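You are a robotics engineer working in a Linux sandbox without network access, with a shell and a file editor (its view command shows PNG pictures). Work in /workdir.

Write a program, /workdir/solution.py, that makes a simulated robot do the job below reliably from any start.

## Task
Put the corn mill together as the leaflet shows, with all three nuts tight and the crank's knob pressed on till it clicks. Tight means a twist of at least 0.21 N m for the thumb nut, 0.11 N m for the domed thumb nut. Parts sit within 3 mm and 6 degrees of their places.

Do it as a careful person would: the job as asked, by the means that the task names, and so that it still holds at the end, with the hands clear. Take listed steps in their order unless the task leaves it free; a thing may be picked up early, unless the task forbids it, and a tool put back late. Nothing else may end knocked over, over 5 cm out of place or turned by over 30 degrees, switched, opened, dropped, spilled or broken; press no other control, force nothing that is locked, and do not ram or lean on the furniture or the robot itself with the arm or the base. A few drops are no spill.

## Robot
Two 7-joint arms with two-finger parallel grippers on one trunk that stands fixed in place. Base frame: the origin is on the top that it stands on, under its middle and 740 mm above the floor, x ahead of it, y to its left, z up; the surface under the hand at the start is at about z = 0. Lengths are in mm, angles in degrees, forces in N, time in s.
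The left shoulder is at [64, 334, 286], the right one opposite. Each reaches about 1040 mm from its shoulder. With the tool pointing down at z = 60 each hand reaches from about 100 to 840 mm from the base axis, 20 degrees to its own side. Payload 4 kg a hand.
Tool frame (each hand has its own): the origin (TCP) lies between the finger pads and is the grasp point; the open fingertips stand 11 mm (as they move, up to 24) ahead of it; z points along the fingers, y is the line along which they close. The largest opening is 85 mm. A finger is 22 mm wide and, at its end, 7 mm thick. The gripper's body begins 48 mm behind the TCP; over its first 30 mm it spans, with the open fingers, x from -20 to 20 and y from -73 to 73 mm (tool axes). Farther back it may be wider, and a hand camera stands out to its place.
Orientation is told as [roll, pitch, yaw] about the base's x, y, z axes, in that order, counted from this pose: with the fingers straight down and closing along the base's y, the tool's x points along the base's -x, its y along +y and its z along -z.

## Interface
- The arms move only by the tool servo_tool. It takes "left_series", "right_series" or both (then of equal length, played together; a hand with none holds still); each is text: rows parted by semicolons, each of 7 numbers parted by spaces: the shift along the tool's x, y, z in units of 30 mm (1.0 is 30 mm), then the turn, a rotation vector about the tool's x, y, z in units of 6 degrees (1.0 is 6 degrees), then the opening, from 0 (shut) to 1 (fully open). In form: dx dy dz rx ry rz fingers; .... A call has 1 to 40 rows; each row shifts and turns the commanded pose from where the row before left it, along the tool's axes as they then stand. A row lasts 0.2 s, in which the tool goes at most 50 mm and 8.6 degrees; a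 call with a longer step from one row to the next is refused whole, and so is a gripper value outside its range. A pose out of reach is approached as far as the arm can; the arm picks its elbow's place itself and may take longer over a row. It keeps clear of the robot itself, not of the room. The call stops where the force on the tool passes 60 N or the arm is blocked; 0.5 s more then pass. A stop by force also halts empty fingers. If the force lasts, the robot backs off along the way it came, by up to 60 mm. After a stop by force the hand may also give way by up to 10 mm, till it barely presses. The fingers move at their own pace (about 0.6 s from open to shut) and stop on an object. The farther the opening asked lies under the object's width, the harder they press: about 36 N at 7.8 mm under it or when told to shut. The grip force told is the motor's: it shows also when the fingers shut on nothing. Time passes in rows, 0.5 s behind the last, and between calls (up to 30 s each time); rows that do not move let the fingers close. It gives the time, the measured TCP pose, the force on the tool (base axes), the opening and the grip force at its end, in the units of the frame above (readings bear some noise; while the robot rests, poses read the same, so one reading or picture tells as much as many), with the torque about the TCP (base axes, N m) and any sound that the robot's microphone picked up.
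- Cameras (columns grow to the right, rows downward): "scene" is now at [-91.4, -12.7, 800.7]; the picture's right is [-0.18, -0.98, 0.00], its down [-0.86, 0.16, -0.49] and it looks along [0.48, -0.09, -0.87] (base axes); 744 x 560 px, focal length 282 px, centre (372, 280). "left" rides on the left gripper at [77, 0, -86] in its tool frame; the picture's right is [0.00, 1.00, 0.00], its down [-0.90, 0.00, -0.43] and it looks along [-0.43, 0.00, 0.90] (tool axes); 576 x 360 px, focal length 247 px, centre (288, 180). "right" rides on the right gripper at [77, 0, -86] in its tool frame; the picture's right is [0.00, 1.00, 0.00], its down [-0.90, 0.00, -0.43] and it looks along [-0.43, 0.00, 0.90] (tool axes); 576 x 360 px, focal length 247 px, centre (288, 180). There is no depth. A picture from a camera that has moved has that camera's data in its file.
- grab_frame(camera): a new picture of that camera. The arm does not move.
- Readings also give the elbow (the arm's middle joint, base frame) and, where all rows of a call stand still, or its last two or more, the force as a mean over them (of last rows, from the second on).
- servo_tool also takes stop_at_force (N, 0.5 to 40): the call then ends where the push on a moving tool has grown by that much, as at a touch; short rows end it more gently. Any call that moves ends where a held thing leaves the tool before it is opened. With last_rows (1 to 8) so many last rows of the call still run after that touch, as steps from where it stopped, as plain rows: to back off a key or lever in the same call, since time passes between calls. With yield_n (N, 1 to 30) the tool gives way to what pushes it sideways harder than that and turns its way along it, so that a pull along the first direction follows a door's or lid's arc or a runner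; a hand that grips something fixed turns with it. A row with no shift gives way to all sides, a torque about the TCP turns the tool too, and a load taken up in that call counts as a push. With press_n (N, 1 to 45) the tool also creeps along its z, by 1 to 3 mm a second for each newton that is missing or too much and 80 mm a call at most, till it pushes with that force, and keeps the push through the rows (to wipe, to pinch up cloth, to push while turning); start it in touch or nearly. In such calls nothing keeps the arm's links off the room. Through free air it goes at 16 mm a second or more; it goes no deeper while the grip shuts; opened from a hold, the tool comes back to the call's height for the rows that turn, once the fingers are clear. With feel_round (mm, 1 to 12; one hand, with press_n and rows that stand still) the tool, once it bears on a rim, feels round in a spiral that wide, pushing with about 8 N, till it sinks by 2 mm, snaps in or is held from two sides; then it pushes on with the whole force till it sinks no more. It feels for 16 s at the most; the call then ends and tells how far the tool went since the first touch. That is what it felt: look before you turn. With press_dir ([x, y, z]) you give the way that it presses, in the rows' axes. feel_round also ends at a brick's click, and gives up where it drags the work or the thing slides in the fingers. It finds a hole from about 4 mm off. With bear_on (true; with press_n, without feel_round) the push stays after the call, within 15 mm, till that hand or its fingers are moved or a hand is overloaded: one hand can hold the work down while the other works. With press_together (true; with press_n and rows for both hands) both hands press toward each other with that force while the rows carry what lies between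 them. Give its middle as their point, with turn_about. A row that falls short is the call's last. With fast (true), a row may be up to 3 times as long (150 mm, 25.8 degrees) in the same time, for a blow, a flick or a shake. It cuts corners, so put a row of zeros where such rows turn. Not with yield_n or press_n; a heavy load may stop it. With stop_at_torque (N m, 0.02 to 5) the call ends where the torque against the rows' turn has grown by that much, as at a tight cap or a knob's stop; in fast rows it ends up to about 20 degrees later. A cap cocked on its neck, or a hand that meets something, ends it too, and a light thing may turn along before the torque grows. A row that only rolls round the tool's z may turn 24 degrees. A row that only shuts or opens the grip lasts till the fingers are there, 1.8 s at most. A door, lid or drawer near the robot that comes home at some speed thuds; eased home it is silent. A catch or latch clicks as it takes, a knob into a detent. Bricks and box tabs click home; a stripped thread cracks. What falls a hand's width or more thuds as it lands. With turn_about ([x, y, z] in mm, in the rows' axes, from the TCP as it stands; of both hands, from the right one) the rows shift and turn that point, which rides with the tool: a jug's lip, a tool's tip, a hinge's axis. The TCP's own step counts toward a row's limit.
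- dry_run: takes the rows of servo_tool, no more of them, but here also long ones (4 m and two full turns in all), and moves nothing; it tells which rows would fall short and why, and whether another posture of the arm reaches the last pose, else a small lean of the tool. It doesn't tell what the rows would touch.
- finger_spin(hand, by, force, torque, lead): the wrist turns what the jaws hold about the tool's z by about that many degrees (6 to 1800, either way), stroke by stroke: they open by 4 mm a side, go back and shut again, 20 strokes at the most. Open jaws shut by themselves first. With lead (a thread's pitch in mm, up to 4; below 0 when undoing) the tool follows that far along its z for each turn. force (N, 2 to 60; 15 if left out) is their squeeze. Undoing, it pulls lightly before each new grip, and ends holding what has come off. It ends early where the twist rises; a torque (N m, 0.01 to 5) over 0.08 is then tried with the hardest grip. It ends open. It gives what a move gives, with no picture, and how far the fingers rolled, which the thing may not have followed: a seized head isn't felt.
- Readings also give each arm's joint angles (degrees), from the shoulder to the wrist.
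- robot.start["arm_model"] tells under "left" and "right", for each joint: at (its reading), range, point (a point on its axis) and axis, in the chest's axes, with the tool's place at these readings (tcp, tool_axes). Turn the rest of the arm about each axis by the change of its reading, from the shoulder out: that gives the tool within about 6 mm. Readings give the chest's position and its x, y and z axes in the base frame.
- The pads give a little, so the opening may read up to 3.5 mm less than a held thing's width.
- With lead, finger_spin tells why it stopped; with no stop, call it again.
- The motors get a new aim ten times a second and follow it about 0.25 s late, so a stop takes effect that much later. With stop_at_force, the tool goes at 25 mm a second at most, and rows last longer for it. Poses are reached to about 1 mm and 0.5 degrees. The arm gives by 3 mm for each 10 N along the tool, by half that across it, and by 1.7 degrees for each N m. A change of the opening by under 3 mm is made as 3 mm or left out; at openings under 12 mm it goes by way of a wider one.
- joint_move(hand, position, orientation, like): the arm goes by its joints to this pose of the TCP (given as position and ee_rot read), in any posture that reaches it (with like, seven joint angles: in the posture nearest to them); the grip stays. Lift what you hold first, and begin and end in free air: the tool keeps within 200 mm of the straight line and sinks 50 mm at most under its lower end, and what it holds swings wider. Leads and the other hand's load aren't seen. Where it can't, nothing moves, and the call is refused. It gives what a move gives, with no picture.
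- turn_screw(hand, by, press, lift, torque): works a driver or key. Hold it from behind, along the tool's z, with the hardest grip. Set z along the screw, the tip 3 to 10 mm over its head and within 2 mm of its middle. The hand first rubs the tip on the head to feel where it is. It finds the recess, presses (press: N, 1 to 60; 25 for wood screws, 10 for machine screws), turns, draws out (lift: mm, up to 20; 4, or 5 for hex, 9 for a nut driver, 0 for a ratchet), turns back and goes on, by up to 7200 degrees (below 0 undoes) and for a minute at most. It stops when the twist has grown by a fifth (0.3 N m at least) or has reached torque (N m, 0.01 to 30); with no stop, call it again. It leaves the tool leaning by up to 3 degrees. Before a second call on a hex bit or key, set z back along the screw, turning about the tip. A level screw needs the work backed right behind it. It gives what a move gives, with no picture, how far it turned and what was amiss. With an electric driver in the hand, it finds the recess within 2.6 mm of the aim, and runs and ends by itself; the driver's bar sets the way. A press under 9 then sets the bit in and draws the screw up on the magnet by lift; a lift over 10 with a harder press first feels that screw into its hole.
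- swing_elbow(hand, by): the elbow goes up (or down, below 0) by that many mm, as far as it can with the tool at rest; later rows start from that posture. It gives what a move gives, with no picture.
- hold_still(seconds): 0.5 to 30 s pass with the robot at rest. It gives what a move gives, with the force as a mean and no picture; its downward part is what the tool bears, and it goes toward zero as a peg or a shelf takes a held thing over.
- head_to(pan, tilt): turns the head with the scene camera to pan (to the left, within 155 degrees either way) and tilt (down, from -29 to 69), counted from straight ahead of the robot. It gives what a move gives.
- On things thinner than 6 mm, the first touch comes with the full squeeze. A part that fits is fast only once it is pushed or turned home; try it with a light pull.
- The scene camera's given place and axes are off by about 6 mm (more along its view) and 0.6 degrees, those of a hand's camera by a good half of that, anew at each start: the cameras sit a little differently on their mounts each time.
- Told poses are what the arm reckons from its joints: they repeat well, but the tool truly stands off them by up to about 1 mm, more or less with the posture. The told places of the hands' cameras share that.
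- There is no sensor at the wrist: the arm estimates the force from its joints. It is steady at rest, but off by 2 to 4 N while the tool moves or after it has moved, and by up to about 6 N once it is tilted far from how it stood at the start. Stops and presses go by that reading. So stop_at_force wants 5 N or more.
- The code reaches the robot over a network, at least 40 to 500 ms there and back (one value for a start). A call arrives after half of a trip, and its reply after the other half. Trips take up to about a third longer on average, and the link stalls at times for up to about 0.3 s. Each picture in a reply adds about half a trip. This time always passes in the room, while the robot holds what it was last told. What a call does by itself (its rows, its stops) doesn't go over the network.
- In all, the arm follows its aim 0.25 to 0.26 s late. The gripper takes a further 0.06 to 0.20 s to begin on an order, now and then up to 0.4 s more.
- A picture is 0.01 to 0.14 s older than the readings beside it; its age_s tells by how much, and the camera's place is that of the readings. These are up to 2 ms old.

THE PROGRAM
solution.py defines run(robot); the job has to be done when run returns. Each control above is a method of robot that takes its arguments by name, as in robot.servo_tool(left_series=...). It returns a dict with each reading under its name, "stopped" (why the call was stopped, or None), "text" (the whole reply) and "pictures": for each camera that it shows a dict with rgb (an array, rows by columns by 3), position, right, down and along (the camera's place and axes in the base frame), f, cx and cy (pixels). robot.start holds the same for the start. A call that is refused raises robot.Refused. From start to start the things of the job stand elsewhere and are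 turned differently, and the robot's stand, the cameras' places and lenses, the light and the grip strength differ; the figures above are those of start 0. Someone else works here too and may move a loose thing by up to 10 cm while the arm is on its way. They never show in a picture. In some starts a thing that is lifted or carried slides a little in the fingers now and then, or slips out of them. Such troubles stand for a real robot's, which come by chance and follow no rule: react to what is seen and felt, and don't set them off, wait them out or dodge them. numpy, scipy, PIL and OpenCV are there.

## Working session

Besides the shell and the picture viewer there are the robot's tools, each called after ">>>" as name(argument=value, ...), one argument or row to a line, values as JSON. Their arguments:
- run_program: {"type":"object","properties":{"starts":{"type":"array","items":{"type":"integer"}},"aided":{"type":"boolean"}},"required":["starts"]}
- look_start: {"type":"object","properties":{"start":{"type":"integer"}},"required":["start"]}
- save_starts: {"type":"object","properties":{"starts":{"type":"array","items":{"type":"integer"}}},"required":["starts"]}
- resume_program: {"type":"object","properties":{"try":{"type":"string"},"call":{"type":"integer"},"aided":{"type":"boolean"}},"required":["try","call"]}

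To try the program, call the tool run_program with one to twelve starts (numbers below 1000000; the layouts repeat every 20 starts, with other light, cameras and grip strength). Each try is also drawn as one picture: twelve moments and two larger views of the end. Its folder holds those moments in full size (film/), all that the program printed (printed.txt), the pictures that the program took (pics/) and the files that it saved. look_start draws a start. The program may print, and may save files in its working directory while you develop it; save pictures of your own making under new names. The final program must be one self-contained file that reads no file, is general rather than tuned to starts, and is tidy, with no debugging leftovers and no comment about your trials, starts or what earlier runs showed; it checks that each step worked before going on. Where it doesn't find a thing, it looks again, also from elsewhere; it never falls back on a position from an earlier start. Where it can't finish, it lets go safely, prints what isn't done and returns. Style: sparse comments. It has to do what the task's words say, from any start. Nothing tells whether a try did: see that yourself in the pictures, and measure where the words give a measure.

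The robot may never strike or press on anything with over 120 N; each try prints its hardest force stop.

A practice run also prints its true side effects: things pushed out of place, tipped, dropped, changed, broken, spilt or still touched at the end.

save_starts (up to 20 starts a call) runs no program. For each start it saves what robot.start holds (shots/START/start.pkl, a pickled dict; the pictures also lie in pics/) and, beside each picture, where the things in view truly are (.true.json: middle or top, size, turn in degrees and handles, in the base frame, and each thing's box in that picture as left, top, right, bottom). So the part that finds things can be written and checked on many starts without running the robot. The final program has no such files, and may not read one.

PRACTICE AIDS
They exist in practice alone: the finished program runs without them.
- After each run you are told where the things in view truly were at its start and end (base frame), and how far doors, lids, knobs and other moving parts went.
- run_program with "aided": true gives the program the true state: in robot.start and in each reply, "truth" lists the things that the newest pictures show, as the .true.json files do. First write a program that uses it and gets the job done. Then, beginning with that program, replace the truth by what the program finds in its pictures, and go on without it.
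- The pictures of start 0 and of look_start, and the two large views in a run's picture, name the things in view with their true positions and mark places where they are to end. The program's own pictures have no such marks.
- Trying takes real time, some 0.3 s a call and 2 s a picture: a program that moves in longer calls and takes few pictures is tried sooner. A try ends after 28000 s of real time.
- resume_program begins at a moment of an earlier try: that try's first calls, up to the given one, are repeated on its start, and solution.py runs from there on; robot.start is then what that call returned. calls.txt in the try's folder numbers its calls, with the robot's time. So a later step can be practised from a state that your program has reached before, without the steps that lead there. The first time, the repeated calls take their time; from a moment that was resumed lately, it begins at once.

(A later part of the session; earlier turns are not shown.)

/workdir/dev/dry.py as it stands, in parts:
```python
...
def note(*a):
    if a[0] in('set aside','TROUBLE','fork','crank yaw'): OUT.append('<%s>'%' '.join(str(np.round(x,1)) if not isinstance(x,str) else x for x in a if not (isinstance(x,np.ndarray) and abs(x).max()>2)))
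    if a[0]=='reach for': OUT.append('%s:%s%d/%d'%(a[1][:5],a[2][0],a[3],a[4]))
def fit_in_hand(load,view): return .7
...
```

```bash
cd /workdir; for s in 11 12 16 17 19; do echo "== $s"; grep -E "DROP|COMPARE|RESULT|TROUBLE|reach for" runs/016_start$s/notes.txt | grep -v "on purpose" | sed -E 's/ +/ /g; s/\[([0-9]+) [0-9]+s\]/\1/; s/([0-9])\.[0-9]+ /\1 /g; s/COMPARE/C/; s/belief //; s/ \[[-0-9.]+, [-0-9.]+\]$//; s/\.0//g; s/reach for/rf/' | awk '{k=$0; sub(/^[0-9]+ /,"",k)} k!=p{print} {p=k}' | cut -c1-110 | awk '/ rf /{printf " | %s", $0; next} {printf "\n%s", $0}'; echo; done
```

```text
== 11
 | 34 rf crank right 30 11.89
50 DROP crank 118 104 [ 72 -545 183.61]
59 C crank found [ 48 -632 16. ] [0. 0. 1.] truth [50, -632, 16] 0 94 | 59 rf crank right 50 28.3
84 C crank found [ 186 -541 16. ] [0. 0. 1.] truth [186, -542, 16] 0 135
84 RESULT crank done | 84 rf setting ring right 45 21.41
98 DROP setting ring 86 50 [152 -10 66.88]
108 C setting ring found [186 -47 7.85] [0. 0. 1.] truth [186, -48, 8] 180 -58
112 RESULT setting ring done | 113 rf thumb nut left 30 12.48
126 DROP thumb nut 80 93 [ 375 -323 107.32]
138 C thumb nut found [ 309 -372 6 ] [-0. 0. -1.] truth [310, -373, 8] 180 147 | 138 rf thumb nut right -135 46.73
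167 C thumb nut found [ 295 -206 14.39] [-1. 0. 0.] truth [297, -207, 15] 90 45 | 167 rf thumb nut left 50 35.2
195 C thumb nut found [ 293 -210 7 ] [0. 0. 1.] truth [293, -211, 8] 0 -175
195 RESULT thumb nut done | 197 rf drawer right 0 44
209 DROP drawer 75 128 [ 304 -491 186.79]
221 C drawer found [ 283 -512 21 ] [0. 0. 1.] truth [285, -507, 22] 0 152 | 221 rf drawer right 0 5.77
258 RESULT drawer fitted | 259 rf ring burr left 0 1.39 | 282 rf spindle left 30 15.65 | 305 rf cone burr right 30 11.35
323 DROP cone burr 97 53 [170 153 72.63]
336 C cone burr found [214 144 18 ] [-0 0. -0.28] truth [216, 143, 15] 106 -1 | 336 rf cone burr left 50 33.99
360 RESULT cone burr fitted | 361 rf hopper left 30 11.4 | 383 rf sleeve right 0 1.43
396 DROP sleeve 73 57 [426 342 66.53]
409 C sleeve found [392 306 9 ] [-1. 0. 0.] truth [392, 308, 10] 90 -56 | 409 rf sleeve right -40 17.62
431 RESULT sleeve fitted | 432 rf sleeve left 0 1.42
442 TROUBLE the sleeve slipped out of the fingers
457 C sleeve found [507 194 38.25] [0. 0. 1.] truth [507, 194, 38] 0 -113 | 457 rf sleeve left 0 3.41 | 478 rf bridge right 0 1.99
494 DROP bridge 70 50 [ 427 -501 99.51]
508 C bridge found [ 415 -517 65] [0. 0. 1.] truth [415, -518, 6] 0 28 | 508 rf bridge right 0 2.15
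529 RESULT bridge fitted | 530 rf bush left 0 1.51
545 DROP bush 73 117 [ 400 -418 126.49]
557 C bush found [ 346 -492 14.44] [-0 0. 0.35] truth [348, -495, 12] 70 -111 | 557 rf bush right 60 43.15
578 RESULT bush fitted
== 12
 | 34 rf crank right 30 15.98
47 DROP crank 125 121 [ 223 -494 207.84]
57 C crank found [ 144 -513 11.78] [0. 1. 0.] truth [133, -507, 11] 91 47 | 57 rf crank right -50 26.66
67 TROUBLE the fingers missed the crank
75 C crank found [ 139 -508 11.78] [ 0. -1. 0.] truth [133, -507, 11] 91 47 | 75 rf crank right 30 16.33
86 TROUBLE the crank slipped out of the fingers
110 C crank found [ 1 -695 11.78] [ 0. -1. 0.] truth [9, -699, 11] 91 -128
110 TROUBLE no grip suits the crank
110 RESULT crank failed | 110 rf domed nut right 50 248
122 TROUBLE the domed nut slipped out of the fingers
131 C domed nut found [ 184 -247 9.55] [0. 0. 1.] truth [184, -246, 10] 0 -45
135 RESULT domed nut done | 136 rf thumb nut right 45 31.99
149 DROP thumb nut 118 203 [183 -95 223.39]
160 C thumb nut found [126 -52 6 ] [-0. 0. -1.] truth [127, -53, 8] 180 13 | 160 rf thumb nut left 160 76.66
189 C thumb nut found [249 29 6 ] [-0. 0. -1.] truth [250, 30, 8] 180 148 | 189 rf thumb nut left 122 62.21
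199 TROUBLE the thumb nut slipped out of the fingers
209 C thumb nut found [248 28 6 ] [-0. 0. -1.] truth [249, 29, 8] 180 149 | 209 rf thumb nut right 122 67.27
237 C thumb nut found [249 31 14.39] [-1. 0. 0.] truth [249, 32, 15] 90 90 | 237 rf thumb nut right 40 40.35
263 C thumb nut found [249 30 7 ] [0. 0. 1.] truth [250, 31, 8] 0 180
263 RESULT thumb nut done | 264 rf cone burr left 0 12.19
277 DROP cone burr 70 85 [429 310 102.43]
289 C cone burr found [425 284 16.15] [0. 0. 1.] truth [425, 284, 16] 0 68 | 289 rf domed nut right 30 18.84 | 308 rf drawer right 40 158
345 TROUBLE the drawer is not home | 389 rf ring burr right 0 1.25 | 412 rf spindle left 30 13.88
425 DROP spindle 112 78 [565 271 138.72]
439 C spindle found [556 338 8.94] [-1. 0. -04] truth [555, 338, 7] 92 -172 | 439 rf spindle left -45 19.4
460 RESULT spindle fitted | 461 rf cone burr left 30 11.42 | 484 rf hopper right 30 11.33
501 DROP hopper 115 157 [548 339 229.26]
564 C hopper lost [525 311 208.66] [-0 0 -0.44] truth [520, 204, 29] 0 92
564 TROUBLE the hopper is not to be found
607 C hopper lost [525 311 208.66] [-0 0 -0.44] truth [520, 204, 29] 0 92
607 TROUBLE the hopper is not to be found
651 C hopper lost [525 311 208.66] [-0 0 -0.44] truth [520, 204, 29] 0 92
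651 TROUBLE the hopper is not to be found
651 RESULT hopper failed | 652 rf sleeve right 0 4.6
667 DROP sleeve 77 66 [448 345 76.11]
743 C hopper lost [525 311 208.66] [-0 0 -0.44] truth [520, 204, 29] 0 92
743 C sleeve found [414. 287 9.6] [-1. 0. 0.] truth [414, 288, 10] 90 147 | 743 rf sleeve left -40 18.39
765 RESULT sleeve fitted
782 C hopper found [519 204 28.15] [0. 0. 1.] truth [520, 204, 29] 0 92
782 C sleeve found [451 142 9 ] [-1. 0. 0.] truth [452, 142, 10] 90 116 | 782 rf sleeve left -50 23.26 | 805 rf bridge right 0 2.39
819 DROP bridge 88 43 [ 205 -567 1019]
830 C bridge found [ 176 -572 65] [0. 0. 1.] truth [177, -573, 6] 0 142 | 830 rf bridge right 15 8.42
852 RESULT bridge fitted
== 16
 | 50 rf crank left 30 11.49
62 DROP crank 114 125 [571 565 204 ]
73 C crank found [519 447 16. ] [0. 0. 1.] truth [520, 448, 16] 0 33
77 RESULT crank done | 77 rf thumb nut right 45 16.45
90 DROP thumb nut 110 68 [ 434 -281 875]
101 C thumb nut found [ 440 -251 7.4] [0. 0. 1.] truth [441, -251, 8] 180 -126
105 RESULT thumb nut done | 105 rf knob left -65 17.24
118 DROP knob 92 61 [ 182 -102 78.96]
131 C knob found [ 220 -196 16.26] [-0 0. 0.12] truth [221, -196, 15] 83 177 | 131 rf knob right 45 21.24
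156 C knob found [ 193 -122 22 ] [0. 0. 1.] truth [193, -122, 23] 0 -58
156 RESULT knob done | 157 rf drawer left 40 21.28
170 DROP drawer 114 66 [ 584 -352 123.71]
180 C drawer found [ 579 -315 25.39] [-0. 0 -1. ] truth [581, -320, 22] 0 33
180 TROUBLE no grip suits the drawer
180 RESULT drawer failed | 181 rf ring burr left 15 15.87
200 DROP ring burr 98 76 [419 531 107.17]
252 C ring burr lost [ -60 -313 27.59] [-1. 0. 0.] truth [506, 691, 12] 166 -142
252 TROUBLE the ring burr is not to be found
254 C ring burr found [ 29 -352 27.59] [-1. 0. 0.] truth [506, 691, 12] 166 -142
254 TROUBLE no grip suits the ring burr
254 RESULT ring burr failed
== 17
 | 32 rf crank right 30 14.3
47 DROP crank 99 81 [457 286 1548]
60 C crank found [388 365 11.78] [0. 1. 0.] truth [380, 362, 11] 91 -55 | 60 rf crank right -40 29.54
88 C crank found [466 334 16. ] [0. 0. 1.] truth [467, 335, 16] 0 135
88 RESULT crank done | 88 rf setting ring right 45 16.34
101 DROP setting ring 93 79 [ 426 -592 97.26]
116 C setting ring found [ 720 -697 16.62] [-1. 0. 0.] truth [721, -699, 17] 90 -25
116 TROUBLE no grip suits the setting ring
116 RESULT setting ring failed | 116 rf domed nut right 50 21.39
129 DROP domed nut 97 58 [ 276 -381 72.11]
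141 C domed nut found [ 266 -375 95] [-0. 0. -1.] truth [267, -372, 13] 90 179 | 141 rf domed nut right -135 46.67
146 TROUBLE the domed nut is not where it was
154 C domed nut found [ 266 -375 95] [-0. 0. -1.] truth [267, -372, 13] 90 179 | 154 rf domed nut right -135 48.84
163 TROUBLE the domed nut slipped out of the fingers
172 C domed nut found [ 266 -352 95] [-0. 0. -1.] truth [266, -352, 10] 180 -45 | 172 rf domed nut right 135 613
200 C domed nut found [ 278 -376 95] [-0. 0. -1.] truth [279, -373, 13] 90 -180 | 200 rf domed nut right 135 60.73
228 C domed nut found [ 273 -375 95] [-0. 0. -1.] truth [273, -376, 10] 180 -71 | 228 rf domed nut right 135 60.82
256 C domed nut found [ 273 -376 95] [-0. 0. -1.] truth [274, -373, 13] 90 180 | 256 rf domed nut right 135 60.81
284 C domed nut found [ 273 -374 95] [-0. 0. -1.] truth [274, -376, 10] 180 -72 | 284 rf domed nut right 135 60.82
312 C domed nut found [ 277 -376 95] [-0. 0. -1.] truth [278, -373, 13] 90 2 | 312 rf domed nut right 135 60.75
340 C domed nut found [ 274 -376 95] [-0. 0. -1.] truth [275, -376, 10] 180 -95
340 TROUBLE no grip suits the domed nut
340 RESULT domed nut failed | 341 rf drawer left 0 2.37
376 TROUBLE the drawer is not home | 392 rf ring burr left 15 91
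405 DROP ring burr 75 57 [397 279 83.64]
414 C ring burr found [403 257. 27.59] [-1. 0. 0.] truth [404, 257, 28] 90 -167 | 414 rf ring burr left 60 37.7
437 RESULT ring burr fitted | 438 rf spindle left 30 13.7
451 DROP spindle 117 188 [661 195 261.26]
467 C spindle found [598 228 8.94] [-1. 0. -04] truth [597, 229, 7] 92 -107 | 467 rf spindle left -55 23.94
489 RESULT spindle fitted | 490 rf cone burr right 30 11.52 | 513 rf hopper right 30 11.31
525 DROP hopper 113 111 [158 143 182.72]
538 C hopper found [168 120 28.15] [0. 0. 1.] truth [168, 121, 29] 0 6 | 538 rf hopper right 30 11.37
560 RESULT hopper fitted | 561 rf sleeve right 0 5.23
575 DROP sleeve 79 149 [472 228 1597]
587 C sleeve found [526 149 9 ] [-1. 0. 0.] truth [526, 149, 10] 90 56 | 587 rf sleeve right 90 35.22
614 C sleeve found [250 45 9 ] [-1. 0. 0.] truth [250, 45, 10] 90 90 | 614 rf sleeve right 60 33.49
636 RESULT sleeve fitted | 637 rf sleeve right 0 1.26 | 660 rf bridge right 0 1.37
672 DROP bridge 75 42 [ 527 -565 140.46]
685 C bridge found [ 614 -589 65] [0. 0. 1.] truth [615, -589, 6] 0 152 | 685 rf bridge right 0 1.24
707 RESULT bridge fitted
== 19
 | 51 rf crank left 30 11.36
56 TROUBLE the crank is not where it was
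68 C crank found [253 -83 16. ] [0. 0. 1.] truth [254, -84, 16] 0 -166 | 68 rf crank left 30 13.59
86 DROP crank 111 59 [ 223 -283 745]
97 C crank found [ 215 -229 16.77] [ 0 0. -0.97] truth [215, -227, 7] 167 98
97 TROUBLE no grip suits the crank
97 RESULT crank failed | 97 rf knob left 65 17.12
110 DROP knob 112 69 [ 99 -153 97.26]
123 C knob found [ -18 -176 16.26] [-0 0. 0.12] truth [-18, -178, 15] 83 -139 | 123 rf knob left 45 31.96
150 C knob found [186 -62 22 ] [0. 0. 1.] truth [186, -63, 23] 0 6
150 RESULT knob done | 150 rf domed nut left 30 11.41
167 TROUBLE the domed nut slipped out of the fingers
180 C domed nut found [ 197 -406 12.15] [-1. 0. 0.] truth [195, -404, 13] 90 40
180 TROUBLE no grip suits the domed nut
180 RESULT domed nut failed | 181 rf hopper right 15 9.31
201 DROP hopper 79 56 [ 95 -137 1017]
213 C hopper found [ 90 -173 28.15] [0. 0. 1.] truth [90, -174, 29] 0 -25 | 213 rf drawer left 20 13.39
```

```bash
cd /workdir && ls && wc -l src/*.py && ls runs | tail -30
```

```text
dev
m.png
m0.png
m1.png
old
pics
runs
shots
show2.py
show_truth.py
solution.py
src
start0
    93 src/a_geom.py
   181 src/b_solid.py
    49 src/c_models.py
   102 src/d_kin.py
   316 src/e_motion.py
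   102 src/f_view.py
   103 src/g_fit.py
   271 src/h_find.py
   194 src/i_plan.py
   262 src/j_scout.py
   257 src/k_job.py
   290 src/l_steps.py
  2220 total
013_start12
013_start2
013_start4
013_start9
014_start0
014_start1
014_start2
014_start3
014_start6
014_start7
015_start0
015_start13
015_start14
015_start15
015_start18
015_start2
015_start5
015_start7
015_start8
015_start9
016_start1
016_start10
016_start11
016_start12
016_start16
016_start17
016_start19
016_start3
016_start4
016_start6
```

```bash
cd /workdir && cat src/a_geom.py src/b_solid.py src/c_models.py
```

```text
"""Puts the corn mill together, step by step as its leaflet shows."""
import contextlib
import functools
import itertools
import math

import cv2
import numpy as np
from scipy.spatial.transform import Rotation

X, Y, Z = np.eye(3)
FINGERS_DOWN = np.diag([-1.0, 1.0, -1.0])
FULL_GAP = 85.3


class Trouble(Exception):
    """A step did not work out."""


class NoWay(Trouble):
    """An arm cannot get somewhere; nothing has been touched."""


class NoPlan(Trouble):
    """No arm and no grip will do."""


# ---------------------------------------------------------------- geometry

def first(pair):
    return pair[0]


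def unit(v):
    return v / np.maximum(np.linalg.norm(v, axis=-1, keepdims=True), 1e-9)


def wrap(angle, period=360.0):
    return (angle + period / 2) % period - period / 2


def shift(x=0.0, y=0.0, z=0.0):
    T = np.eye(4)
    T[:3, 3] = x, y, z
    return T


def turn(axis, degrees):
    T = np.eye(4)
    T[:3, :3] = Rotation.from_rotvec(np.asarray(axis) * degrees, degrees=True).as_matrix()
    return T


def pose(R, p):
    T = np.eye(4)
    T[:3, :3], T[:3, 3] = R, p
    return T


def inverse(T):
    return pose(T[:3, :3].T, -T[:3, :3].T @ T[:3, 3])


def apply(T, points):
    return np.asarray(points) @ T[:3, :3].T + T[:3, 3]


def raised(T, by):
    return shift(z=by) @ T


def heading(v):
    return math.degrees(math.atan2(v[1], v[0]))


def angle_between(a, b):
    return math.degrees(math.acos(np.clip(unit(a) @ unit(b), -1, 1)))


def rotvec(T):
    return Rotation.from_matrix(T[:3, :3]).as_rotvec(degrees=True)


def tool_pose(p, yaw, tilt=0.0):
    """Fingers down at p; yaw 0 has the camera on the -x side, and a positive tilt lowers the camera."""
    return shift(*p) @ turn(Z, yaw) @ turn(Y, -tilt) @ pose(FINGERS_DOWN, np.zeros(3))


def between(A, B, step, degrees):
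    """Poses on the straight way from A to B, without A."""
    d, r = B[:3, 3] - A[:3, 3], rotvec(inverse(A) @ B)
    n = max(1, math.ceil(np.linalg.norm(d) / step), math.ceil(np.linalg.norm(r) / degrees))
    return [shift(*(d * k / n)) @ A @ turn(r, k / n) for k in range(1, n + 1)]


# ---------------------------------------------------------------- solids
# An edge is a set of rows (point, tangent).

def segment(a, b, step):
    n = max(1, round(np.linalg.norm(b - a) / step))
    return np.hstack([a + np.outer((np.arange(n) + 0.5) / n, b - a), np.tile(unit(b - a), (n, 1))])


def circle(radius, z, step):
    a = np.linspace(0, 2 * np.pi, max(6, round(2 * np.pi * radius / step)), endpoint=False)
    return np.stack([radius * np.cos(a), radius * np.sin(a), z + 0 * a, -np.sin(a), np.cos(a), 0 * a], 1)


def moved(T, edges):
    return np.hstack([apply(T, edges[:, :3]), edges[:, 3:] @ T[:3, :3].T])


class Box:
    def __init__(self, xs, ys, zs, look=None, T=np.eye(4)):
        spans = np.array([xs, ys, zs], float)
        self.T, self.half = T @ shift(*spans.mean(1)), np.abs(spans[:, 1] - spans[:, 0]) / 2
        self.back, self.look = inverse(self.T), look

    def distance(self, points):
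        d = np.abs(apply(self.back, points)) - self.half
        return np.linalg.norm(np.maximum(d, 0), axis=-1) + np.minimum(d.max(-1), 0)

    def edges(self, eye, step):
        corners = np.array(list(itertools.product((-1, 1), repeat=3)))
        return moved(self.T, np.vstack([segment(a * self.half, b * self.half, step)
                                        for a, b in itertools.combinations(corners, 2) if np.sum(a != b) == 1]))

    def skin(self, step):
        ticks = [np.linspace(-h, h, max(3, math.ceil(2 * h / step) + 1)) for h in self.half]
        points = np.stack(np.meshgrid(*ticks), -1).reshape(-1, 3)
        return apply(self.T, points[np.any(np.abs(points) == self.half, 1)])


class Lathe:
    """A body of revolution about z; its section is given counterclockwise as (radius, height)."""
    STEP, PAD = 0.25, 12.0

    def __init__(self, section, look=None, T=np.eye(4)):
        self.section, self.look, self.T, self.back = np.array(section, float), look, T, inverse(T)
        self.sides = list(zip(self.section, np.roll(self.section, -1, 0)))
        self.low = np.array([0.0, self.section[:, 1].min() - self.PAD])
        self.high = self.section.max(0) + self.PAD

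    def field(self):
        ticks = [np.arange(a, b + self.STEP, self.STEP) for a, b in zip(self.low, self.high)]
        grid = np.stack(np.meshgrid(*ticks, indexing='ij'), -1)
        nearest, inside = np.full(grid.shape[:2], np.inf), np.zeros(grid.shape[:2], bool)
        for a, b in self.sides:
            if a[0] == b[0] == 0:
                continue
            t = np.clip((grid - a) @ (b - a) / ((b - a) @ (b - a)), 0, 1)
            nearest = np.minimum(nearest, np.linalg.norm(grid - a - t[..., None] * (b - a), axis=-1))
            if a[1] != b[1]:
                crossing = a[0] + (grid[..., 1] - a[1]) * (b[0] - a[0]) / (b[1] - a[1])
                inside ^= ((a[1] > grid[..., 1]) != (b[1] > grid[..., 1])) & (grid[..., 0] < crossing)
        return np.where(inside, -nearest, nearest)

    def distance(self, points):
        p = apply(self.back, points)
        rz = np.stack([np.hypot(p[..., 0], p[..., 1]), p[..., 2]], -1)
        near = np.clip(rz, self.low, self.high)
        i = np.rint((near - self.low) / self.STEP).astype(int)
        return self.field[i[..., 0], i[..., 1]] + np.linalg.norm(rz - near, axis=-1) * 0.9

    def edges(self, eye, step):
        """Sharp rims, and the outline as seen from the eye."""
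        eye = apply(self.back, eye)
        off, azimuth = math.hypot(*eye[:2]), math.atan2(eye[1], eye[0])
        normals = [unit(np.array([b[1] - a[1], a[0] - b[0]])) for a, b in self.sides]
        found = []
        for (a, b), n, before in zip(self.sides, normals, np.roll(normals, 1, 0)):
            if a[0] > 0:
                rim = circle(a[0], a[1], step)
                to_eye = np.stack([rim[:, :2] @ eye[:2] / a[0] - a[0], eye[2] - rim[:, 2]], 1)
                found.append(rim[(n @ before < 0.65) | ((to_eye @ n > 0) != (to_eye @ before > 0))])
            level = n[0] * a[0] - n[1] * (eye[2] - a[1])
            if n[0] > 0 and abs(level) < n[0] * off:
                for angle in azimuth + np.array([-1, 1]) * math.acos(level / (n[0] * off)):
                    ends = [np.array([r * math.cos(angle), r * math.sin(angle), z]) for r, z in (a, b)]
                    found.append(segment(*ends, step))
        return moved(self.T, np.vstack(found))

    def skin(self, step):
        rings = [circle(r, z, step)[:, :3] for a, b in self.sides if a[0] + b[0] > 0
                 for r, z in np.linspace(a, b, math.ceil(np.linalg.norm(b - a) / step), endpoint=False) if r > 0]
        return apply(self.T, np.vstack(rings))


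def tube(outer, inner, low, high, look=None, T=np.eye(4)):
    return Lathe([(inner, low), (outer, low), (outer, high), (inner, high)], look, T)


class Model:
    """A thing's shape. Holes are (x, y, z, radius) of rims on its top; period is its symmetry about z, 0 if round."""

    def __init__(self, name, *solids, holes=(), period=0):
        self.name, self.solids, self.holes, self.period = name, solids, holes, period
        self.look = solids[0].look

    def hull(self):
        points = np.vstack([solid.skin(7.0) for solid in self.solids])
        points = points[self.distance(points) > -0.3]
        return points[np.unique(np.rint(points / 5), axis=0, return_index=True)[1]]

    def middle(self):
        return (self.hull.min(0) + self.hull.max(0)) / 2 * ([1, 1, 1] if self.period else Z)

    def radius(self):
        return np.linalg.norm(self.hull - self.middle, axis=1).max()

    def distance(self, points):
        return functools.reduce(np.minimum, [solid.distance(points) for solid in self.solids])

    def edges(self, eye, step):
        edges = np.vstack([solid.edges(eye, step) for solid in self.solids if solid.look]
                          + [moved(shift(x, y), circle(r, z, step)) for x, y, z, r in self.holes])
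        return edges[self.distance(edges[:, :3]) > -0.3]

    def hides(self, points, eye, slack=0.3):
        """Which of the points it hides from the eye."""
        rays, length = unit(eye - points), np.linalg.norm(eye - points, axis=1)
        along = np.sum((self.middle - points) * rays, 1)
        room = self.radius ** 2 - np.sum((self.middle - points) ** 2, 1) + along ** 2
        half = np.sqrt(np.maximum(room, 0))
        t, end = np.maximum(along - half, 0.6), np.minimum(along + half, length)
        hidden, open_ = np.zeros(len(points), bool), np.flatnonzero(t < end)
        while len(open_):
            d = self.distance(points[open_] + rays[open_] * t[open_, None])
            hidden[open_] = d < -slack
            t[open_] += np.maximum(d + slack, 0.8 + 0.015 * t[open_])
            open_ = open_[~hidden[open_] & (t[open_] < end[open_])]
        return hidden


class Thing:
    """A thing in the room. It may ride on a base: another thing, or the arm that holds it."""

    def __init__(self, model, T, base=None, lost=False):
        self.model, self.name, self.own, self.base, self.lost = model, model.name, T, base, lost

    @property
    def root(self):
        return self.base.root if isinstance(self.base, Thing) else self

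    @property
    def T(self):
        return self.base.T @ self.own if self.base else self.own

    @T.setter
    def T(self, T):
        self.own = inverse(self.base.T) @ T if self.base else T

    @property
    def centre(self):
        return apply(self.T, self.model.middle)

    @property
    def hull(self):
        return apply(self.T, self.model.hull)

    def ride_on(self, base):
        T, self.base = self.T, base
        self.T = T

    def distance(self, points):
        return self.model.distance(apply(inverse(self.T), points))

    def hides(self, points, eye, slack=0.3):
        back = inverse(self.T)
        return self.model.hides(apply(back, points), apply(back, eye), slack)


# ---------------------------------------------------------------- the parts, each upright on z = 0
# Rims are drawn at the middle of their bevels.

POST_X, PIN_X = 88.0, 80.0
CASE = Model(
    'case',
    Box((-101.8, 101.8), (-59.8, 59.8), (51.8, 73.6), 'brown'), Box((-107.6, 107.6), (-67.6, 67.6), (0.5, 6.5), 'grey'),
    Box((-101.8, -41), (-59.8, 59.8), (6.5, 51.8), 'brown'), Box((41, 101.8), (-59.8, 59.8), (6.5, 51.8), 'brown'),
    Box((-41, 41), (-59.8, 59.8), (6.5, 11.8), 'brown'), Box((-41, 41), (50, 59.8), (11.8, 51.8), 'brown'),
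    tube(34, 28.5, 73.6, 80.7, 'grey'), tube(10, 5.1, 73.6, 79.8, 'brass'),
    *[tube(3.9, 0, 73.6, 176, 'grey', shift(x)) for x in (-POST_X, POST_X)], period=360)
DRAWER = Model(
    'drawer',
    Box((-45.6, 45.6), (-46.3, -38.7), (0.5, 43.4), 'wood'), Box((-35.2, 35.2), (-38.7, 60.6), (0.2, 4.6), 'wood'),
    Box((-40, -35.2), (-38.7, 64), (0.2, 36.2), 'wood'), Box((35.2, 40), (-38.7, 64), (0.2, 36.2), 'wood'),
    Box((-35.2, 35.2), (60.6, 65.4), (0.2, 34.3), 'wood'),
    tube(8.7, 0, 53, 64.7, 'brass', shift(z=23.5) @ turn(X, 90)), period=360)
RING_BURR = Model('ring burr', Lathe([(23.3, 0.5), (27.7, 0.5), (27.7, 24.8), (26.8, 25.7), (23.3, 25.7)], 'grey'))
HOLDER = Model('spindle holder', Box((-26.9, 26.9), (-26.9, 26.9), (0.3, 27.6), 'wood'), period=90)
SPINDLE = Model(
    'spindle', Lathe([(0, 0.3), (4.9, 0.3), (4.9, 20), (8.9, 20), (8.9, 22.7), (4.9, 22.7), (4.9, 129.8), (3.3, 129.8),
                      (3.3, 141), (2.7, 141), (2.7, 151.5), (0, 151.5)], 'grey'), period=90)
CONE_BURR = Model('cone burr', Lathe([(5.6, 0.5), (18.7, 0.5), (18.7, 3.3), (10.4, 20), (10.4, 31.8), (5.6, 31.8)], 'grey'))
HOPPER = Model('hopper', Lathe([(28.5, 0.5), (33, 0.5), (33, 10.8), (52.8, 39.6), (52.8, 55.8), (49.8, 55.8), (49.8, 42),
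                                (24.4, 10.4), (24.4, 7), (28.5, 7)], 'red'))
SLEEVE = Model('sleeve', tube(9.9, 4.8, 0.5, 76, 'grey'))
BRIDGE = Model('bridge', Box((-104.7, 104.7), (-15.8, 15.8), (0.5, 11.6), 'grey'),
               holes=[(-POST_X, 0, 11.6, 5.2), (0, 0, 11.6, 10.1), (POST_X, 0, 11.6, 5.2)], period=180)
BUSH = Model('bush', Lathe([(5.4, 0.5), (8.9, 0.5), (8.9, 12.4), (13.4, 12.4), (13.4, 23.2), (5.4, 23.2)], 'brass'))
THUMB_NUT = Model('thumb nut', Lathe([(4.5, 0.5), (9.3, 0.5), (9.3, 3.5), (14.6, 3.5), (14.6, 14.3), (4.5, 14.3)], 'brass'))
SETTING_RING = Model('setting ring', tube(16.8, 5, 0.5, 15.2, 'cream'))
CRANK = Model('crank', tube(11.9, 0, 0.5, 11.3, 'grey'), tube(10.9, 0, 0.5, 11.3, 'grey', shift(PIN_X)),
              Box((9.5, PIN_X - 8.3), (-6.7, 6.7), (0.5, 11), 'grey'), tube(3.9, 0, 11.3, 31.5, 'grey', shift(PIN_X)),
              Box((-3.5, 3.5), (-3.5, 3.5), (11.2, 11.3), 'grey'), period=360)
DOMED_NUT = Model('domed nut', Lathe([(0, 0.5), (12.4, 0.5), (12.4, 9.8), (11, 13.5), (8.2, 16.7), (4, 18.6), (0, 19)],
                                     'grey'))
KNOB = Model('knob', Lathe([(4.5, 0), (12.3, 0), (12.8, 21.6), (16.1, 28.2), (16.1, 37.4), (13.4, 41.1), (5.4, 44.8),
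                            (0, 44.8), (0, 21), (4.5, 21)], 'wood'))
LEANING = shift(y=-96) @ turn(X, -27)
LEAFLET = Model('leaflet', Box((-210, 210), (0, 3), (0, 297), 'grey', LEANING),
                Box((-207, 207), (3, 140), (3, 294), None, LEANING), period=360)

MAST = Model('mast', tube(50, 0, 0, 90), Box((-115, 68), (-28, 28), (85, 110)),
             tube(24, 0, 0, 690, T=shift(z=100) @ turn(Y, -14.2)), Box((-200, -112), (-65, 65), (745, 880)))
PEDESTAL = tube(50, 0, 0, 290)
SHOULDER = Lathe([(0, 0), (62, 0), (62, 210), (85, 230), (85, 420), (0, 420)])
COARSE_HAND = np.array([[0, 0, -10, 60], [0, 0, -70, 80], [20, 0, -140, 80]], float)
```

```bash
cd /workdir && cat src/d_kin.py src/e_motion.py
```

```text
# ---------------------------------------------------------------- the arm's shape

def fingertip(gap):
    """How far the fingertips stand ahead of the TCP at this opening."""
    return math.sqrt(57.5 ** 2 - (gap / 2 - 5.7) ** 2) - 33.0


def beads(a, b, radius, count):
    return [[*p, radius] for p in np.linspace(a, b, count)]


def hand_spheres(gap):
    """The gripper as spheres (x, y, z, radius) in the tool frame."""
    y, tip, share = gap / 2, fingertip(gap), gap / FULL_GAP
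    spheres = []
    for s in (-1, 1):
        for x in (-7.5, 0, 7.5):
            spheres += beads((x, s * (y + 3.7), tip - 3.7), (x, s * (y + 3.7), tip - 34), 3.9, 6)
            spheres += beads((x, s * (y + 10), tip - 10), (x, s * (y + 10), tip - 34), 4.5, 4)
        for x in (-9, 9):
            spheres += beads((x, s * (y + 20), tip - 47), (x, s * (55 + 9 * share), -63 - 22 * share), 10, 6)
            spheres += beads((x, s * (y + 9), tip - 43), (x, s * 13, -76), 10, 5)
        spheres += [[0, s * 28, -78, 22], [77, s * 8, -95, 20]]
        spheres += beads((60, s * 10, -165), (60, s * 32, -165), 24, 2)
    spheres += [[0, 0, -68, 21], [50, 0, -112, 10]] + beads((0, 0, -118), (0, 0, -178), 43, 3)
    return np.array(spheres)


class Chain:
    """Kinematics of one arm, from the model that the robot tells."""
    LINKS = ((1, 2, 2, 62), (2, 3, 3, 58), (3, 3, 1, 68), (3, 4, 4, 52), (4, 5, 2, 50), (5, 6, 3, 48))

    def __init__(self, model, chest):
        self.zero, self.limits = np.array(model['at']), np.array(model['range'])
        self.points, self.axes = np.array(model['point']) + chest, unit(np.array(model['axis']))
        self.cross = [np.cross(a, -np.eye(3)) for a in self.axes]
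        self.tool = pose(Rotation.from_matrix(np.array(model['tool_axes']).T).as_matrix(),
                         np.array(model['tcp']) + chest)
        T, points, axes = self.forward(np.zeros(7))
        self.shoulder = np.array([*points[0, :2], points[1, 2]])
        self.upper, self.fore, self.hand = np.diff([points[1, 2], points[3, 2], points[5, 2], T[2, 3]])
        self.signs = np.sign(axes.sum(1))

    def forward(self, q):
        """Tool pose, joint points and joint axes, for one posture or a stack of them."""
        a = np.radians(np.asarray(q) - self.zero)[..., None, None]
        R, t = np.eye(3), np.zeros(3)
        points, axes = np.empty((2, *a.shape[:-2], 3))
        for i, K in enumerate(self.cross):
            points[..., i, :], axes[..., i, :] = R @ self.points[i] + t, R @ self.axes[i]
            R = R @ (np.eye(3) + np.sin(a[..., i, :, :]) * K + (1 - np.cos(a[..., i, :, :])) * (K @ K))
            t = points[..., i, :] - R @ self.points[i]
        T = np.zeros((*a.shape[:-3], 4, 4))
        T[..., :3, :3], T[..., :3, 3], T[..., 3, 3] = R @ self.tool[:3, :3], R @ self.tool[:3, 3] + t, 1
        return T, points, axes

    def refine(self, T, q):
        """The posture near q that reaches T with the third joint unchanged."""
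        q, free = np.array(q, float), [0, 1, 3, 4, 5, 6]
        for _ in range(20):
            now, points, axes = self.forward(q)
            error = np.r_[T[:3, 3] - now[:3, 3], 300 * np.radians(rotvec(T @ inverse(now)))]
            if np.linalg.norm(error) < 0.3:
                return q
            J = np.vstack([np.cross(axes, now[:3, 3] - points).T, 300 * axes.T])[:, free]
            step = np.degrees(np.linalg.solve(J.T @ J + 25 * np.eye(6), J.T @ error))
            q[free] += step * min(1, 25 / np.abs(step).max())
        return None

    def posture(self, T):
        """The elbow-up posture for a tool pose, or None."""
        reach = T[:3, 3] - self.hand * T[:3, 2] - self.shoulder
        d, u, f = np.linalg.norm(reach), self.upper, self.fore
        if not 240 < d < u + f - 2:
            return None
        bend = math.degrees(math.acos((d * d - u * u - f * f) / (2 * u * f)))
        lean = angle_between(reach, Z) - math.degrees(math.acos((u * u + d * d - f * f) / (2 * u * d)))
        q = np.array([heading(reach), lean, 0, bend, 0, 0, 0]) * self.signs
        W = self.forward(q)[0][:3, :3].T @ T[:3, :3]
        q[4:] = np.array([heading(-W[:, 2]), angle_between(W[:, 2], Z), -heading(W[2])]) * self.signs[4:]
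        q = self.refine(T, q)
        if q is not None and abs(q[6]) > self.limits[6, 1] - 15:  # the elbow swings out to relieve the wrist
            swung = [self.refine(T, q + [0, 0, by, 0, 0, 0, 0]) for by in (-20, 20)]
            q = max([q] + [other for other in swung if other is not None], key=self.slack)
        return q if q is not None and self.slack(q) > 0 else None

    def slack(self, q):
        """Degrees left to the nearest joint limit, less a reserve."""
        return np.minimum(q - self.limits[:, 0], self.limits[:, 1] - q).min() - 2.0

    def spheres(self, qs, hand):
        """Centres (postures, spheres, 3) and radii of the links, then of the given tool-frame spheres."""
        T, points, _ = self.forward(np.atleast_2d(qs))
        centres, radii = [], []
        for a, b, count, radius in self.LINKS:
            for t in np.arange(count) / count:
                centres.append(points[:, a] * (1 - t) + points[:, b] * t)
                radii.append(radius)
        in_hand = np.einsum('nij,sj->nsi', T[:, :3, :3], hand[:, :3]) + T[:, None, :3, 3]
        return np.concatenate([np.stack(centres, 1), in_hand], 1), np.r_[radii, hand[:, 3]]


# ---------------------------------------------------------------- room and motion

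def load_spheres(model, in_hand):
    return np.c_[apply(in_hand, model.hull), np.full(len(model.hull), 1.5)]


def gaps(some, others):
    """The least gap between two sets of spheres (centres by posture, radii), for each posture."""
    (a, ra), (b, rb) = some, others
    return (np.linalg.norm(a[:, :, None] - b[:, None], axis=-1) - ra[:, None] - rb).min((1, 2))


class Room:
    """The table with its two walls, and everything that stands on it."""
    HALF = np.array([400.0, 600.0])

    def __init__(self):
        self.table, self.inventory, self.arms, self.mast, self.sounds = None, [], [], Thing(MAST, np.eye(4)), ''
        self.errand = None  # the arm that set out last, and where to
        self.floor = 290.0  # the arms travel above this, as things not yet found may be that tall

    @property
    def things(self):
        """The things whose places are known."""
        return [thing for thing in self.inventory if not thing.root.lost]

    @property
    def loose(self):
        return [thing for thing in self.things if thing.base is None and thing.model not in (CASE, HOLDER, LEAFLET)]

    def the(self, model):
        return next(thing for thing in self.inventory if thing.model is model)

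    def wall_distance(self, points):
        p = apply(inverse(self.table), points)
        return np.minimum(self.HALF[0] - p[..., 0], self.HALF[1] + p[..., 1])

    def edge_distance(self, points):
        return (self.HALF - np.abs(apply(inverse(self.table), points)[..., :2])).min(-1)

    def fixed_distance(self, points):
        """Distance to the mast and to the arms' pedestals."""
        d = MAST.distance(points)
        for arm in self.arms:
            d = np.minimum(d, PEDESTAL.distance(points - arm.foot))
        return d

    def look(self, arm=None):
        """A new picture from that arm's camera, or from the head's."""
        name = arm.name if arm else 'scene'
        picture = self.arms[0].robot.grab_frame(camera=name)['pictures'][name]
        return self.view(picture, arm)

    def view(self, picture, arm=None):
        view = View(picture)
        if arm:
            view.tool, view.T = arm.T, arm.T @ arm.camera
        parts = [a.chain.spheres(a.q, hand_spheres(a.gap)) for a in self.arms]
        centres, radii = np.vstack([c[0] for c, _ in parts]), np.concatenate([r for _, r in parts]) + 1.2
        ahead = np.linalg.norm(centres - view.eye, axis=1) > radii + 20
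        view.arm, view.spheres = arm, (centres[ahead], radii[ahead])
        return view

    def clearance(self, arm, qs, hand, ignore=(), other=True):
        """Free space round the hand at each posture. The links and the robot itself get extra room."""
        centres, radii = arm.chain.spheres(qs, hand)
        links = len(radii) - len(hand)
        radii[:links] += 5
        d = np.minimum.reduce([self.wall_distance(centres) - 10, self.fixed_distance(centres) - 12,
                               SHOULDER.distance(centres - arm.twin.foot)])
        d[:, :3] = np.inf
        d[:, 3:links] = np.minimum(d[:, 3:links], centres[:, 3:links, 2])
        for thing in self.things:
            if thing not in ignore and thing is not arm.load:
                near = np.linalg.norm(centres - thing.centre, axis=-1) < thing.model.radius + radii + 60
                if near.any():
                    d[near] = np.minimum(d[near], thing.distance(centres[near]))
        free = np.minimum((d - radii).min(1), gaps((centres[:, links:], radii[links:]), (centres[:, :5], radii[:5] - 8)))
        if other:
            free = np.minimum(free, gaps((centres, radii + 10), arm.twin.body(arm.twin.q)))
        return np.minimum(free, 60.0)


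class Arm:
    PARK = np.array([0.0, -22.0, 0.0, 100.0, 0.0, 102.0, 0.0])
    HIGH = (5, 85), (-5, 95), (15, 60), (-22, 100), (-10, 80)

    def __init__(self, robot, name, room):
        self.robot, self.name, self.room = robot, name, room
        self.chain = Chain(robot.start['arm_model'][name], np.array(robot.start['chest position']))
        self.foot = self.chain.shoulder * [1, 1, 0]
        self.load, self.grip, self.opening, self.busy, self.setbacks = None, None, 1.0, False, []
        self.read(robot.start)
        self.aim, self.lens = self.T, View(robot.start['pictures'][name])
        self.camera = inverse(self.T) @ self.lens.T
        room.arms.append(self)

    @property
    def twin(self):
        return self.room.arms[self is self.room.arms[0]]

    def read(self, reply):
        def get(key):
            return np.array(reply[f'{self.name}_{key}'], float)
        self.reply = reply
        R = Rotation.from_euler('xyz', get('ee_rot'), degrees=True).as_matrix() @ FINGERS_DOWN
        self.T, self.q, self.gap = pose(R, get('position')), get('joint angles'), float(get('finger_gap'))
        self.force, self.torque = get('contact_force'), get('wrist_torque')  # dev
        self.squeeze = float(get('finger_force'))

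    def call(self, tool, **arguments):
        try:
            reply = getattr(self.robot, tool)(**arguments)
        except self.robot.Refused as refusal:
            self.take_in(self.robot.hold_still(seconds=0.5))
            self.aim = self.T
            raise NoWay(f'the {self.name} arm refuses: {refusal}') from refusal
        return self.take_in(reply)

    def take_in(self, reply):
        self.room.sounds += str(reply.get('heard', ''))
        for arm in self.room.arms:
            arm.read(reply)
        for arm in self.room.arms:
            if arm.load and (arm.gap < arm.grip.width - 3.5 or arm is self and 'left the tool' in (reply['stopped'] or '')):
                thing, arm.load, arm.aim = arm.load, None, arm.T
                thing.ride_on(None)
                thing.lost = True
                raise Trouble(f'the {thing.name} slipped out of the fingers')
        return reply

    def reluctance(self, tool):
        """What counts against a tool pose after setbacks thereabouts; too many bar it."""
        cost = sum(2 + 2 * (np.linalg.norm(rotvec(inverse(T) @ tool)) < 20) for T in self.setbacks
                   if np.linalg.norm((T - tool)[:2, 3]) < 60)
        return cost if cost < 16 else np.inf

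    def spheres(self):
        hand = hand_spheres(self.gap)
        if self.load is None:
            return hand
        return np.vstack([hand, load_spheres(self.load.model, self.load.own)])

    def body(self, qs, hand=None):
        """The arm's moving parts and its load, as the other arm has to reckon with them."""
        if hand is None:
            hand = hand_spheres(self.gap)[::2] if self.busy else COARSE_HAND
        if self.load:
            hand = np.vstack([hand, [*apply(self.load.own, self.load.model.middle), self.load.model.radius]])
        centres, radii = self.chain.spheres(qs, hand)
        return centres[:, 1:], radii[1:]

    def rows(self, poses):
        rows, last = [], self.aim
        for T in poses:
            step = inverse(last) @ T
            rows.append(' '.join(f'{v:.5f}' for v in [*step[:3, 3] / 30, *rotvec(step) / 6, self.opening]))
            last = T
        return '; '.join(rows)

    def play(self, poses, **options):
        """Runs the tool through the poses; tells why it stopped, or None."""
        for i in range(0, len(poses), 40):
            chunk = poses[i:i + 40]
            reply = self.call('servo_tool', **{f'{self.name}_series': self.rows(chunk)}, **options)
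            self.aim = chunk[-1]
            if reply['stopped'] or 'press_n' in options:
                self.aim = self.T
            if reply['stopped']:
                return reply['stopped']
        return None

    def line(self, *goals, step=40.0, degrees=8.0, **options):
        poses = [self.aim]
        for goal in goals:
            poses += between(poses[-1], goal, step, degrees)
        return self.play(poses[1:], **options)

    def go(self, *goals, **options):
        """As line, where nothing should be in the way."""
        stopped = self.line(*goals, **options)
        if stopped:
            raise Trouble(f'the {self.name} arm was stopped: {stopped}')

    def press(self, force, poses, **options):
        """Runs through the poses while pushing down."""
        self.play(poses, press_n=force, press_dir=(-self.T[2, :3]).tolist(), **options)

    def fingers(self, gap):
        self.opening = float(np.clip(gap / FULL_GAP, 0, 1))
        return self.play([self.aim])

    def joint_way_is_free(self, a, b, hand, margin):
        n = 2 + int(np.abs(b - a).max() / 3)
        qs = np.linspace(a, b, n)
        centres, radii = self.chain.spheres(qs[[0, -1]], hand)
        floor = min(self.room.floor, (centres[..., 2] - radii)[:, 3:].min() - 3)
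        centres, radii = self.chain.spheres(qs, hand)
        if (centres[..., 2] - radii)[:, 3:].min() < floor:
            return False
        free = self.room.clearance(self, qs, hand)
        ramp = np.abs(qs - a).max(1) * 0.7, np.abs(qs - b).max(1) * 0.7
        return bool(np.all(free >= np.minimum(margin, np.minimum(free[0] + ramp[0], free[-1] + ramp[1]) - 1)))

    def joint_way(self, goal, margin=20.0):
        """Postures that lead to the goal without touching anything, or None."""
        hand = self.spheres()

        def free(a, b):
            return self.joint_way_is_free(a, b, hand, margin)
        if free(self.q, goal):
            return [goal]
        vias = [np.array([self.q[0] + share * (goal[0] - self.q[0]), lean, 0, bend, 0, 180 - lean - bend, q7])
                for share in (0.0, 0.5, 1.0) for lean, bend in self.HIGH for q7 in {self.q[6], goal[6]}]
        vias = [v for v, room in zip(vias, self.room.clearance(self, np.array(vias), hand))
                if room > margin and self.chain.slack(v) > 0]
        outs, ins = [v for v in vias if free(self.q, v)], [v for v in vias if free(v, goal)]
        ways = [[a, goal] if a is b else [a, b, goal] for a in outs for b in ins]
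        ways.sort(key=lambda way: np.abs(np.diff([self.q, *way], axis=0)).max(1).sum() + 30 * len(way))
        return next((w for w in ways if len(w) == 2 or free(w[0], w[1])), None) or self.sampled_way(goal, free, margin)

    def sampled_way(self, goal, free, margin):
        """Grows a tree of free steps from either end till the two meet."""
        random, hand = np.random.default_rng(0), self.spheres()
        trees = [[[self.q]], [[goal]]]
        spread = np.array([50, 40, 0, 40, 30, 30, 50])
        low, high = np.minimum(self.q, goal) - spread, np.maximum(self.q, goal) + spread
        low[1] = max(low[1], -25)
        for k in range(600):
            target = np.clip(random.uniform(low, high), *(self.chain.limits + [8, -8]).T)
            branch = min(trees[k % 2], key=lambda way: np.abs(way[-1] - target).max())
            q = branch[-1] + (target - branch[-1]) * min(1, 35 / np.abs(target - branch[-1]).max())
            centres, radii = self.chain.spheres(q, hand)
            if (centres[0, :, 2] - radii).min() < 150 or self.chain.forward(q)[0][2, 2] > -0.3:
                continue
            if self.room.clearance(self, q, hand)[0] < margin or not free(branch[-1], q):
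                continue
            trees[k % 2].append(branch + [q])
            other = min(trees[1 - k % 2], key=lambda way: np.abs(way[-1] - q).max())
            if free(q, other[-1]):
                rest, way = (branch + [q] + other[::-1])[::1 - 2 * (k % 2)], [self.q]
                while len(rest) > 1:
                    rest = rest[next(i for i in range(len(rest) - 1, 0, -1) if i == 1 or free(rest[0], rest[i])):]
                    way.append(rest[0])
                return way[1:]
        return None

    def joint_step(self, q, T=None, depth=0):
        T = self.chain.forward(q)[0] if T is None else T
        angles = Rotation.from_matrix(T[:3, :3] @ FINGERS_DOWN).as_euler('xyz', degrees=True)
        try:
            reply = self.call('joint_move', hand=self.name, position=T[:3, 3].tolist(), orientation=angles.tolist(),
                              like=q.tolist())
        except NoWay:
            if depth == 2:
                raise
            self.joint_step((self.q + q) / 2, None, depth + 1)
            return self.joint_step(q, T, depth + 1)
        self.aim = self.T if reply['stopped'] else T
        return reply['stopped']

    def follow(self, way, T=None):
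        for via in way:
            stopped = self.joint_step(via, T if via is way[-1] else None)
            if stopped:
                raise Trouble(f'the {self.name} arm was stopped: {stopped}')
            if np.abs(self.q - via).max() > 25 and via is not way[-1]:
                raise NoWay(f'the {self.name} arm took another posture')

    def back_out(self):
        """From a tight spot, takes the tool a short straight way into the open; tells whether it did."""
        hand = self.spheres()
        here = self.room.clearance(self, self.q, hand)[0]
        best = here + 15, None
        for way in unit(np.array(list(itertools.product((-1, 0, 1), (-1, 0, 1), (0.2, 1))))):
            qs = [self.chain.refine(shift(*way * far) @ self.T, self.q) for far in range(10, 101, 10)]
            if all(q is not None and self.chain.slack(q) > 0 for q in qs):
                free = self.room.clearance(self, np.array(qs), hand)
                if free.min() > min(here, 20) - 1:
                    best = max(best, (free[-1] + way[2], way), key=first)
        if best[1] is not None:
            self.go(shift(*best[1] * 100) @ self.T, step=5, stop_at_force=12)
        return best[1] is not None

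    def park(self, *twin_bodies):
        """Draws the arm in, turned so that it leaves room for the other arm in these postures."""
        goals = [np.r_[swing, self.PARK[1:6], np.clip(self.q[6], -120, 120)] for swing in range(-150, 151, 30)]

        def cost(goal):
            return sum(max(100 - gaps(body, self.body(goal)).min(), 0) for body in twin_bodies) + abs(goal[0]) / 10
        for goal in sorted(goals, key=cost):
            if np.abs(goal - self.q)[:6].max() < 12:
                return
            way = self.joint_way(goal) if self.room.clearance(self, goal, self.spheres())[0] > 25 else None
            if way:
                return self.follow(way)
        if self.back_out():
            self.park(*twin_bodies)

    def travel(self, T, then=()):
        """Takes the tool to T through free air. The other arm leaves room, also for the tool poses that follow."""
        self.room.errand, qs = (self, T), [self.chain.posture(P) for P in (T, *then)]
        if qs[0] is None:
            raise NoWay(f'the {self.name} arm does not reach there')
        twin, ends = self.twin, np.array([q for q in qs if q is not None])
        needed = self.body(np.vstack([np.linspace(self.q, qs[0], 8)[1:], ends]))
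        if not twin.busy and gaps(needed, twin.body(twin.q)).min() < 60:
            twin.park(needed, self.body(ends))
        if gaps(self.body(ends, hand_spheres(self.gap)), twin.body(twin.q)).min() < 5:
            raise NoWay(f'the {twin.name} arm is in the way')
        way = self.joint_way(qs[0]) or self.back_out() and self.joint_way(qs[0])
        if not way:
            raise NoWay(f'the {self.name} arm has no free way')
        self.follow(way, T)
```

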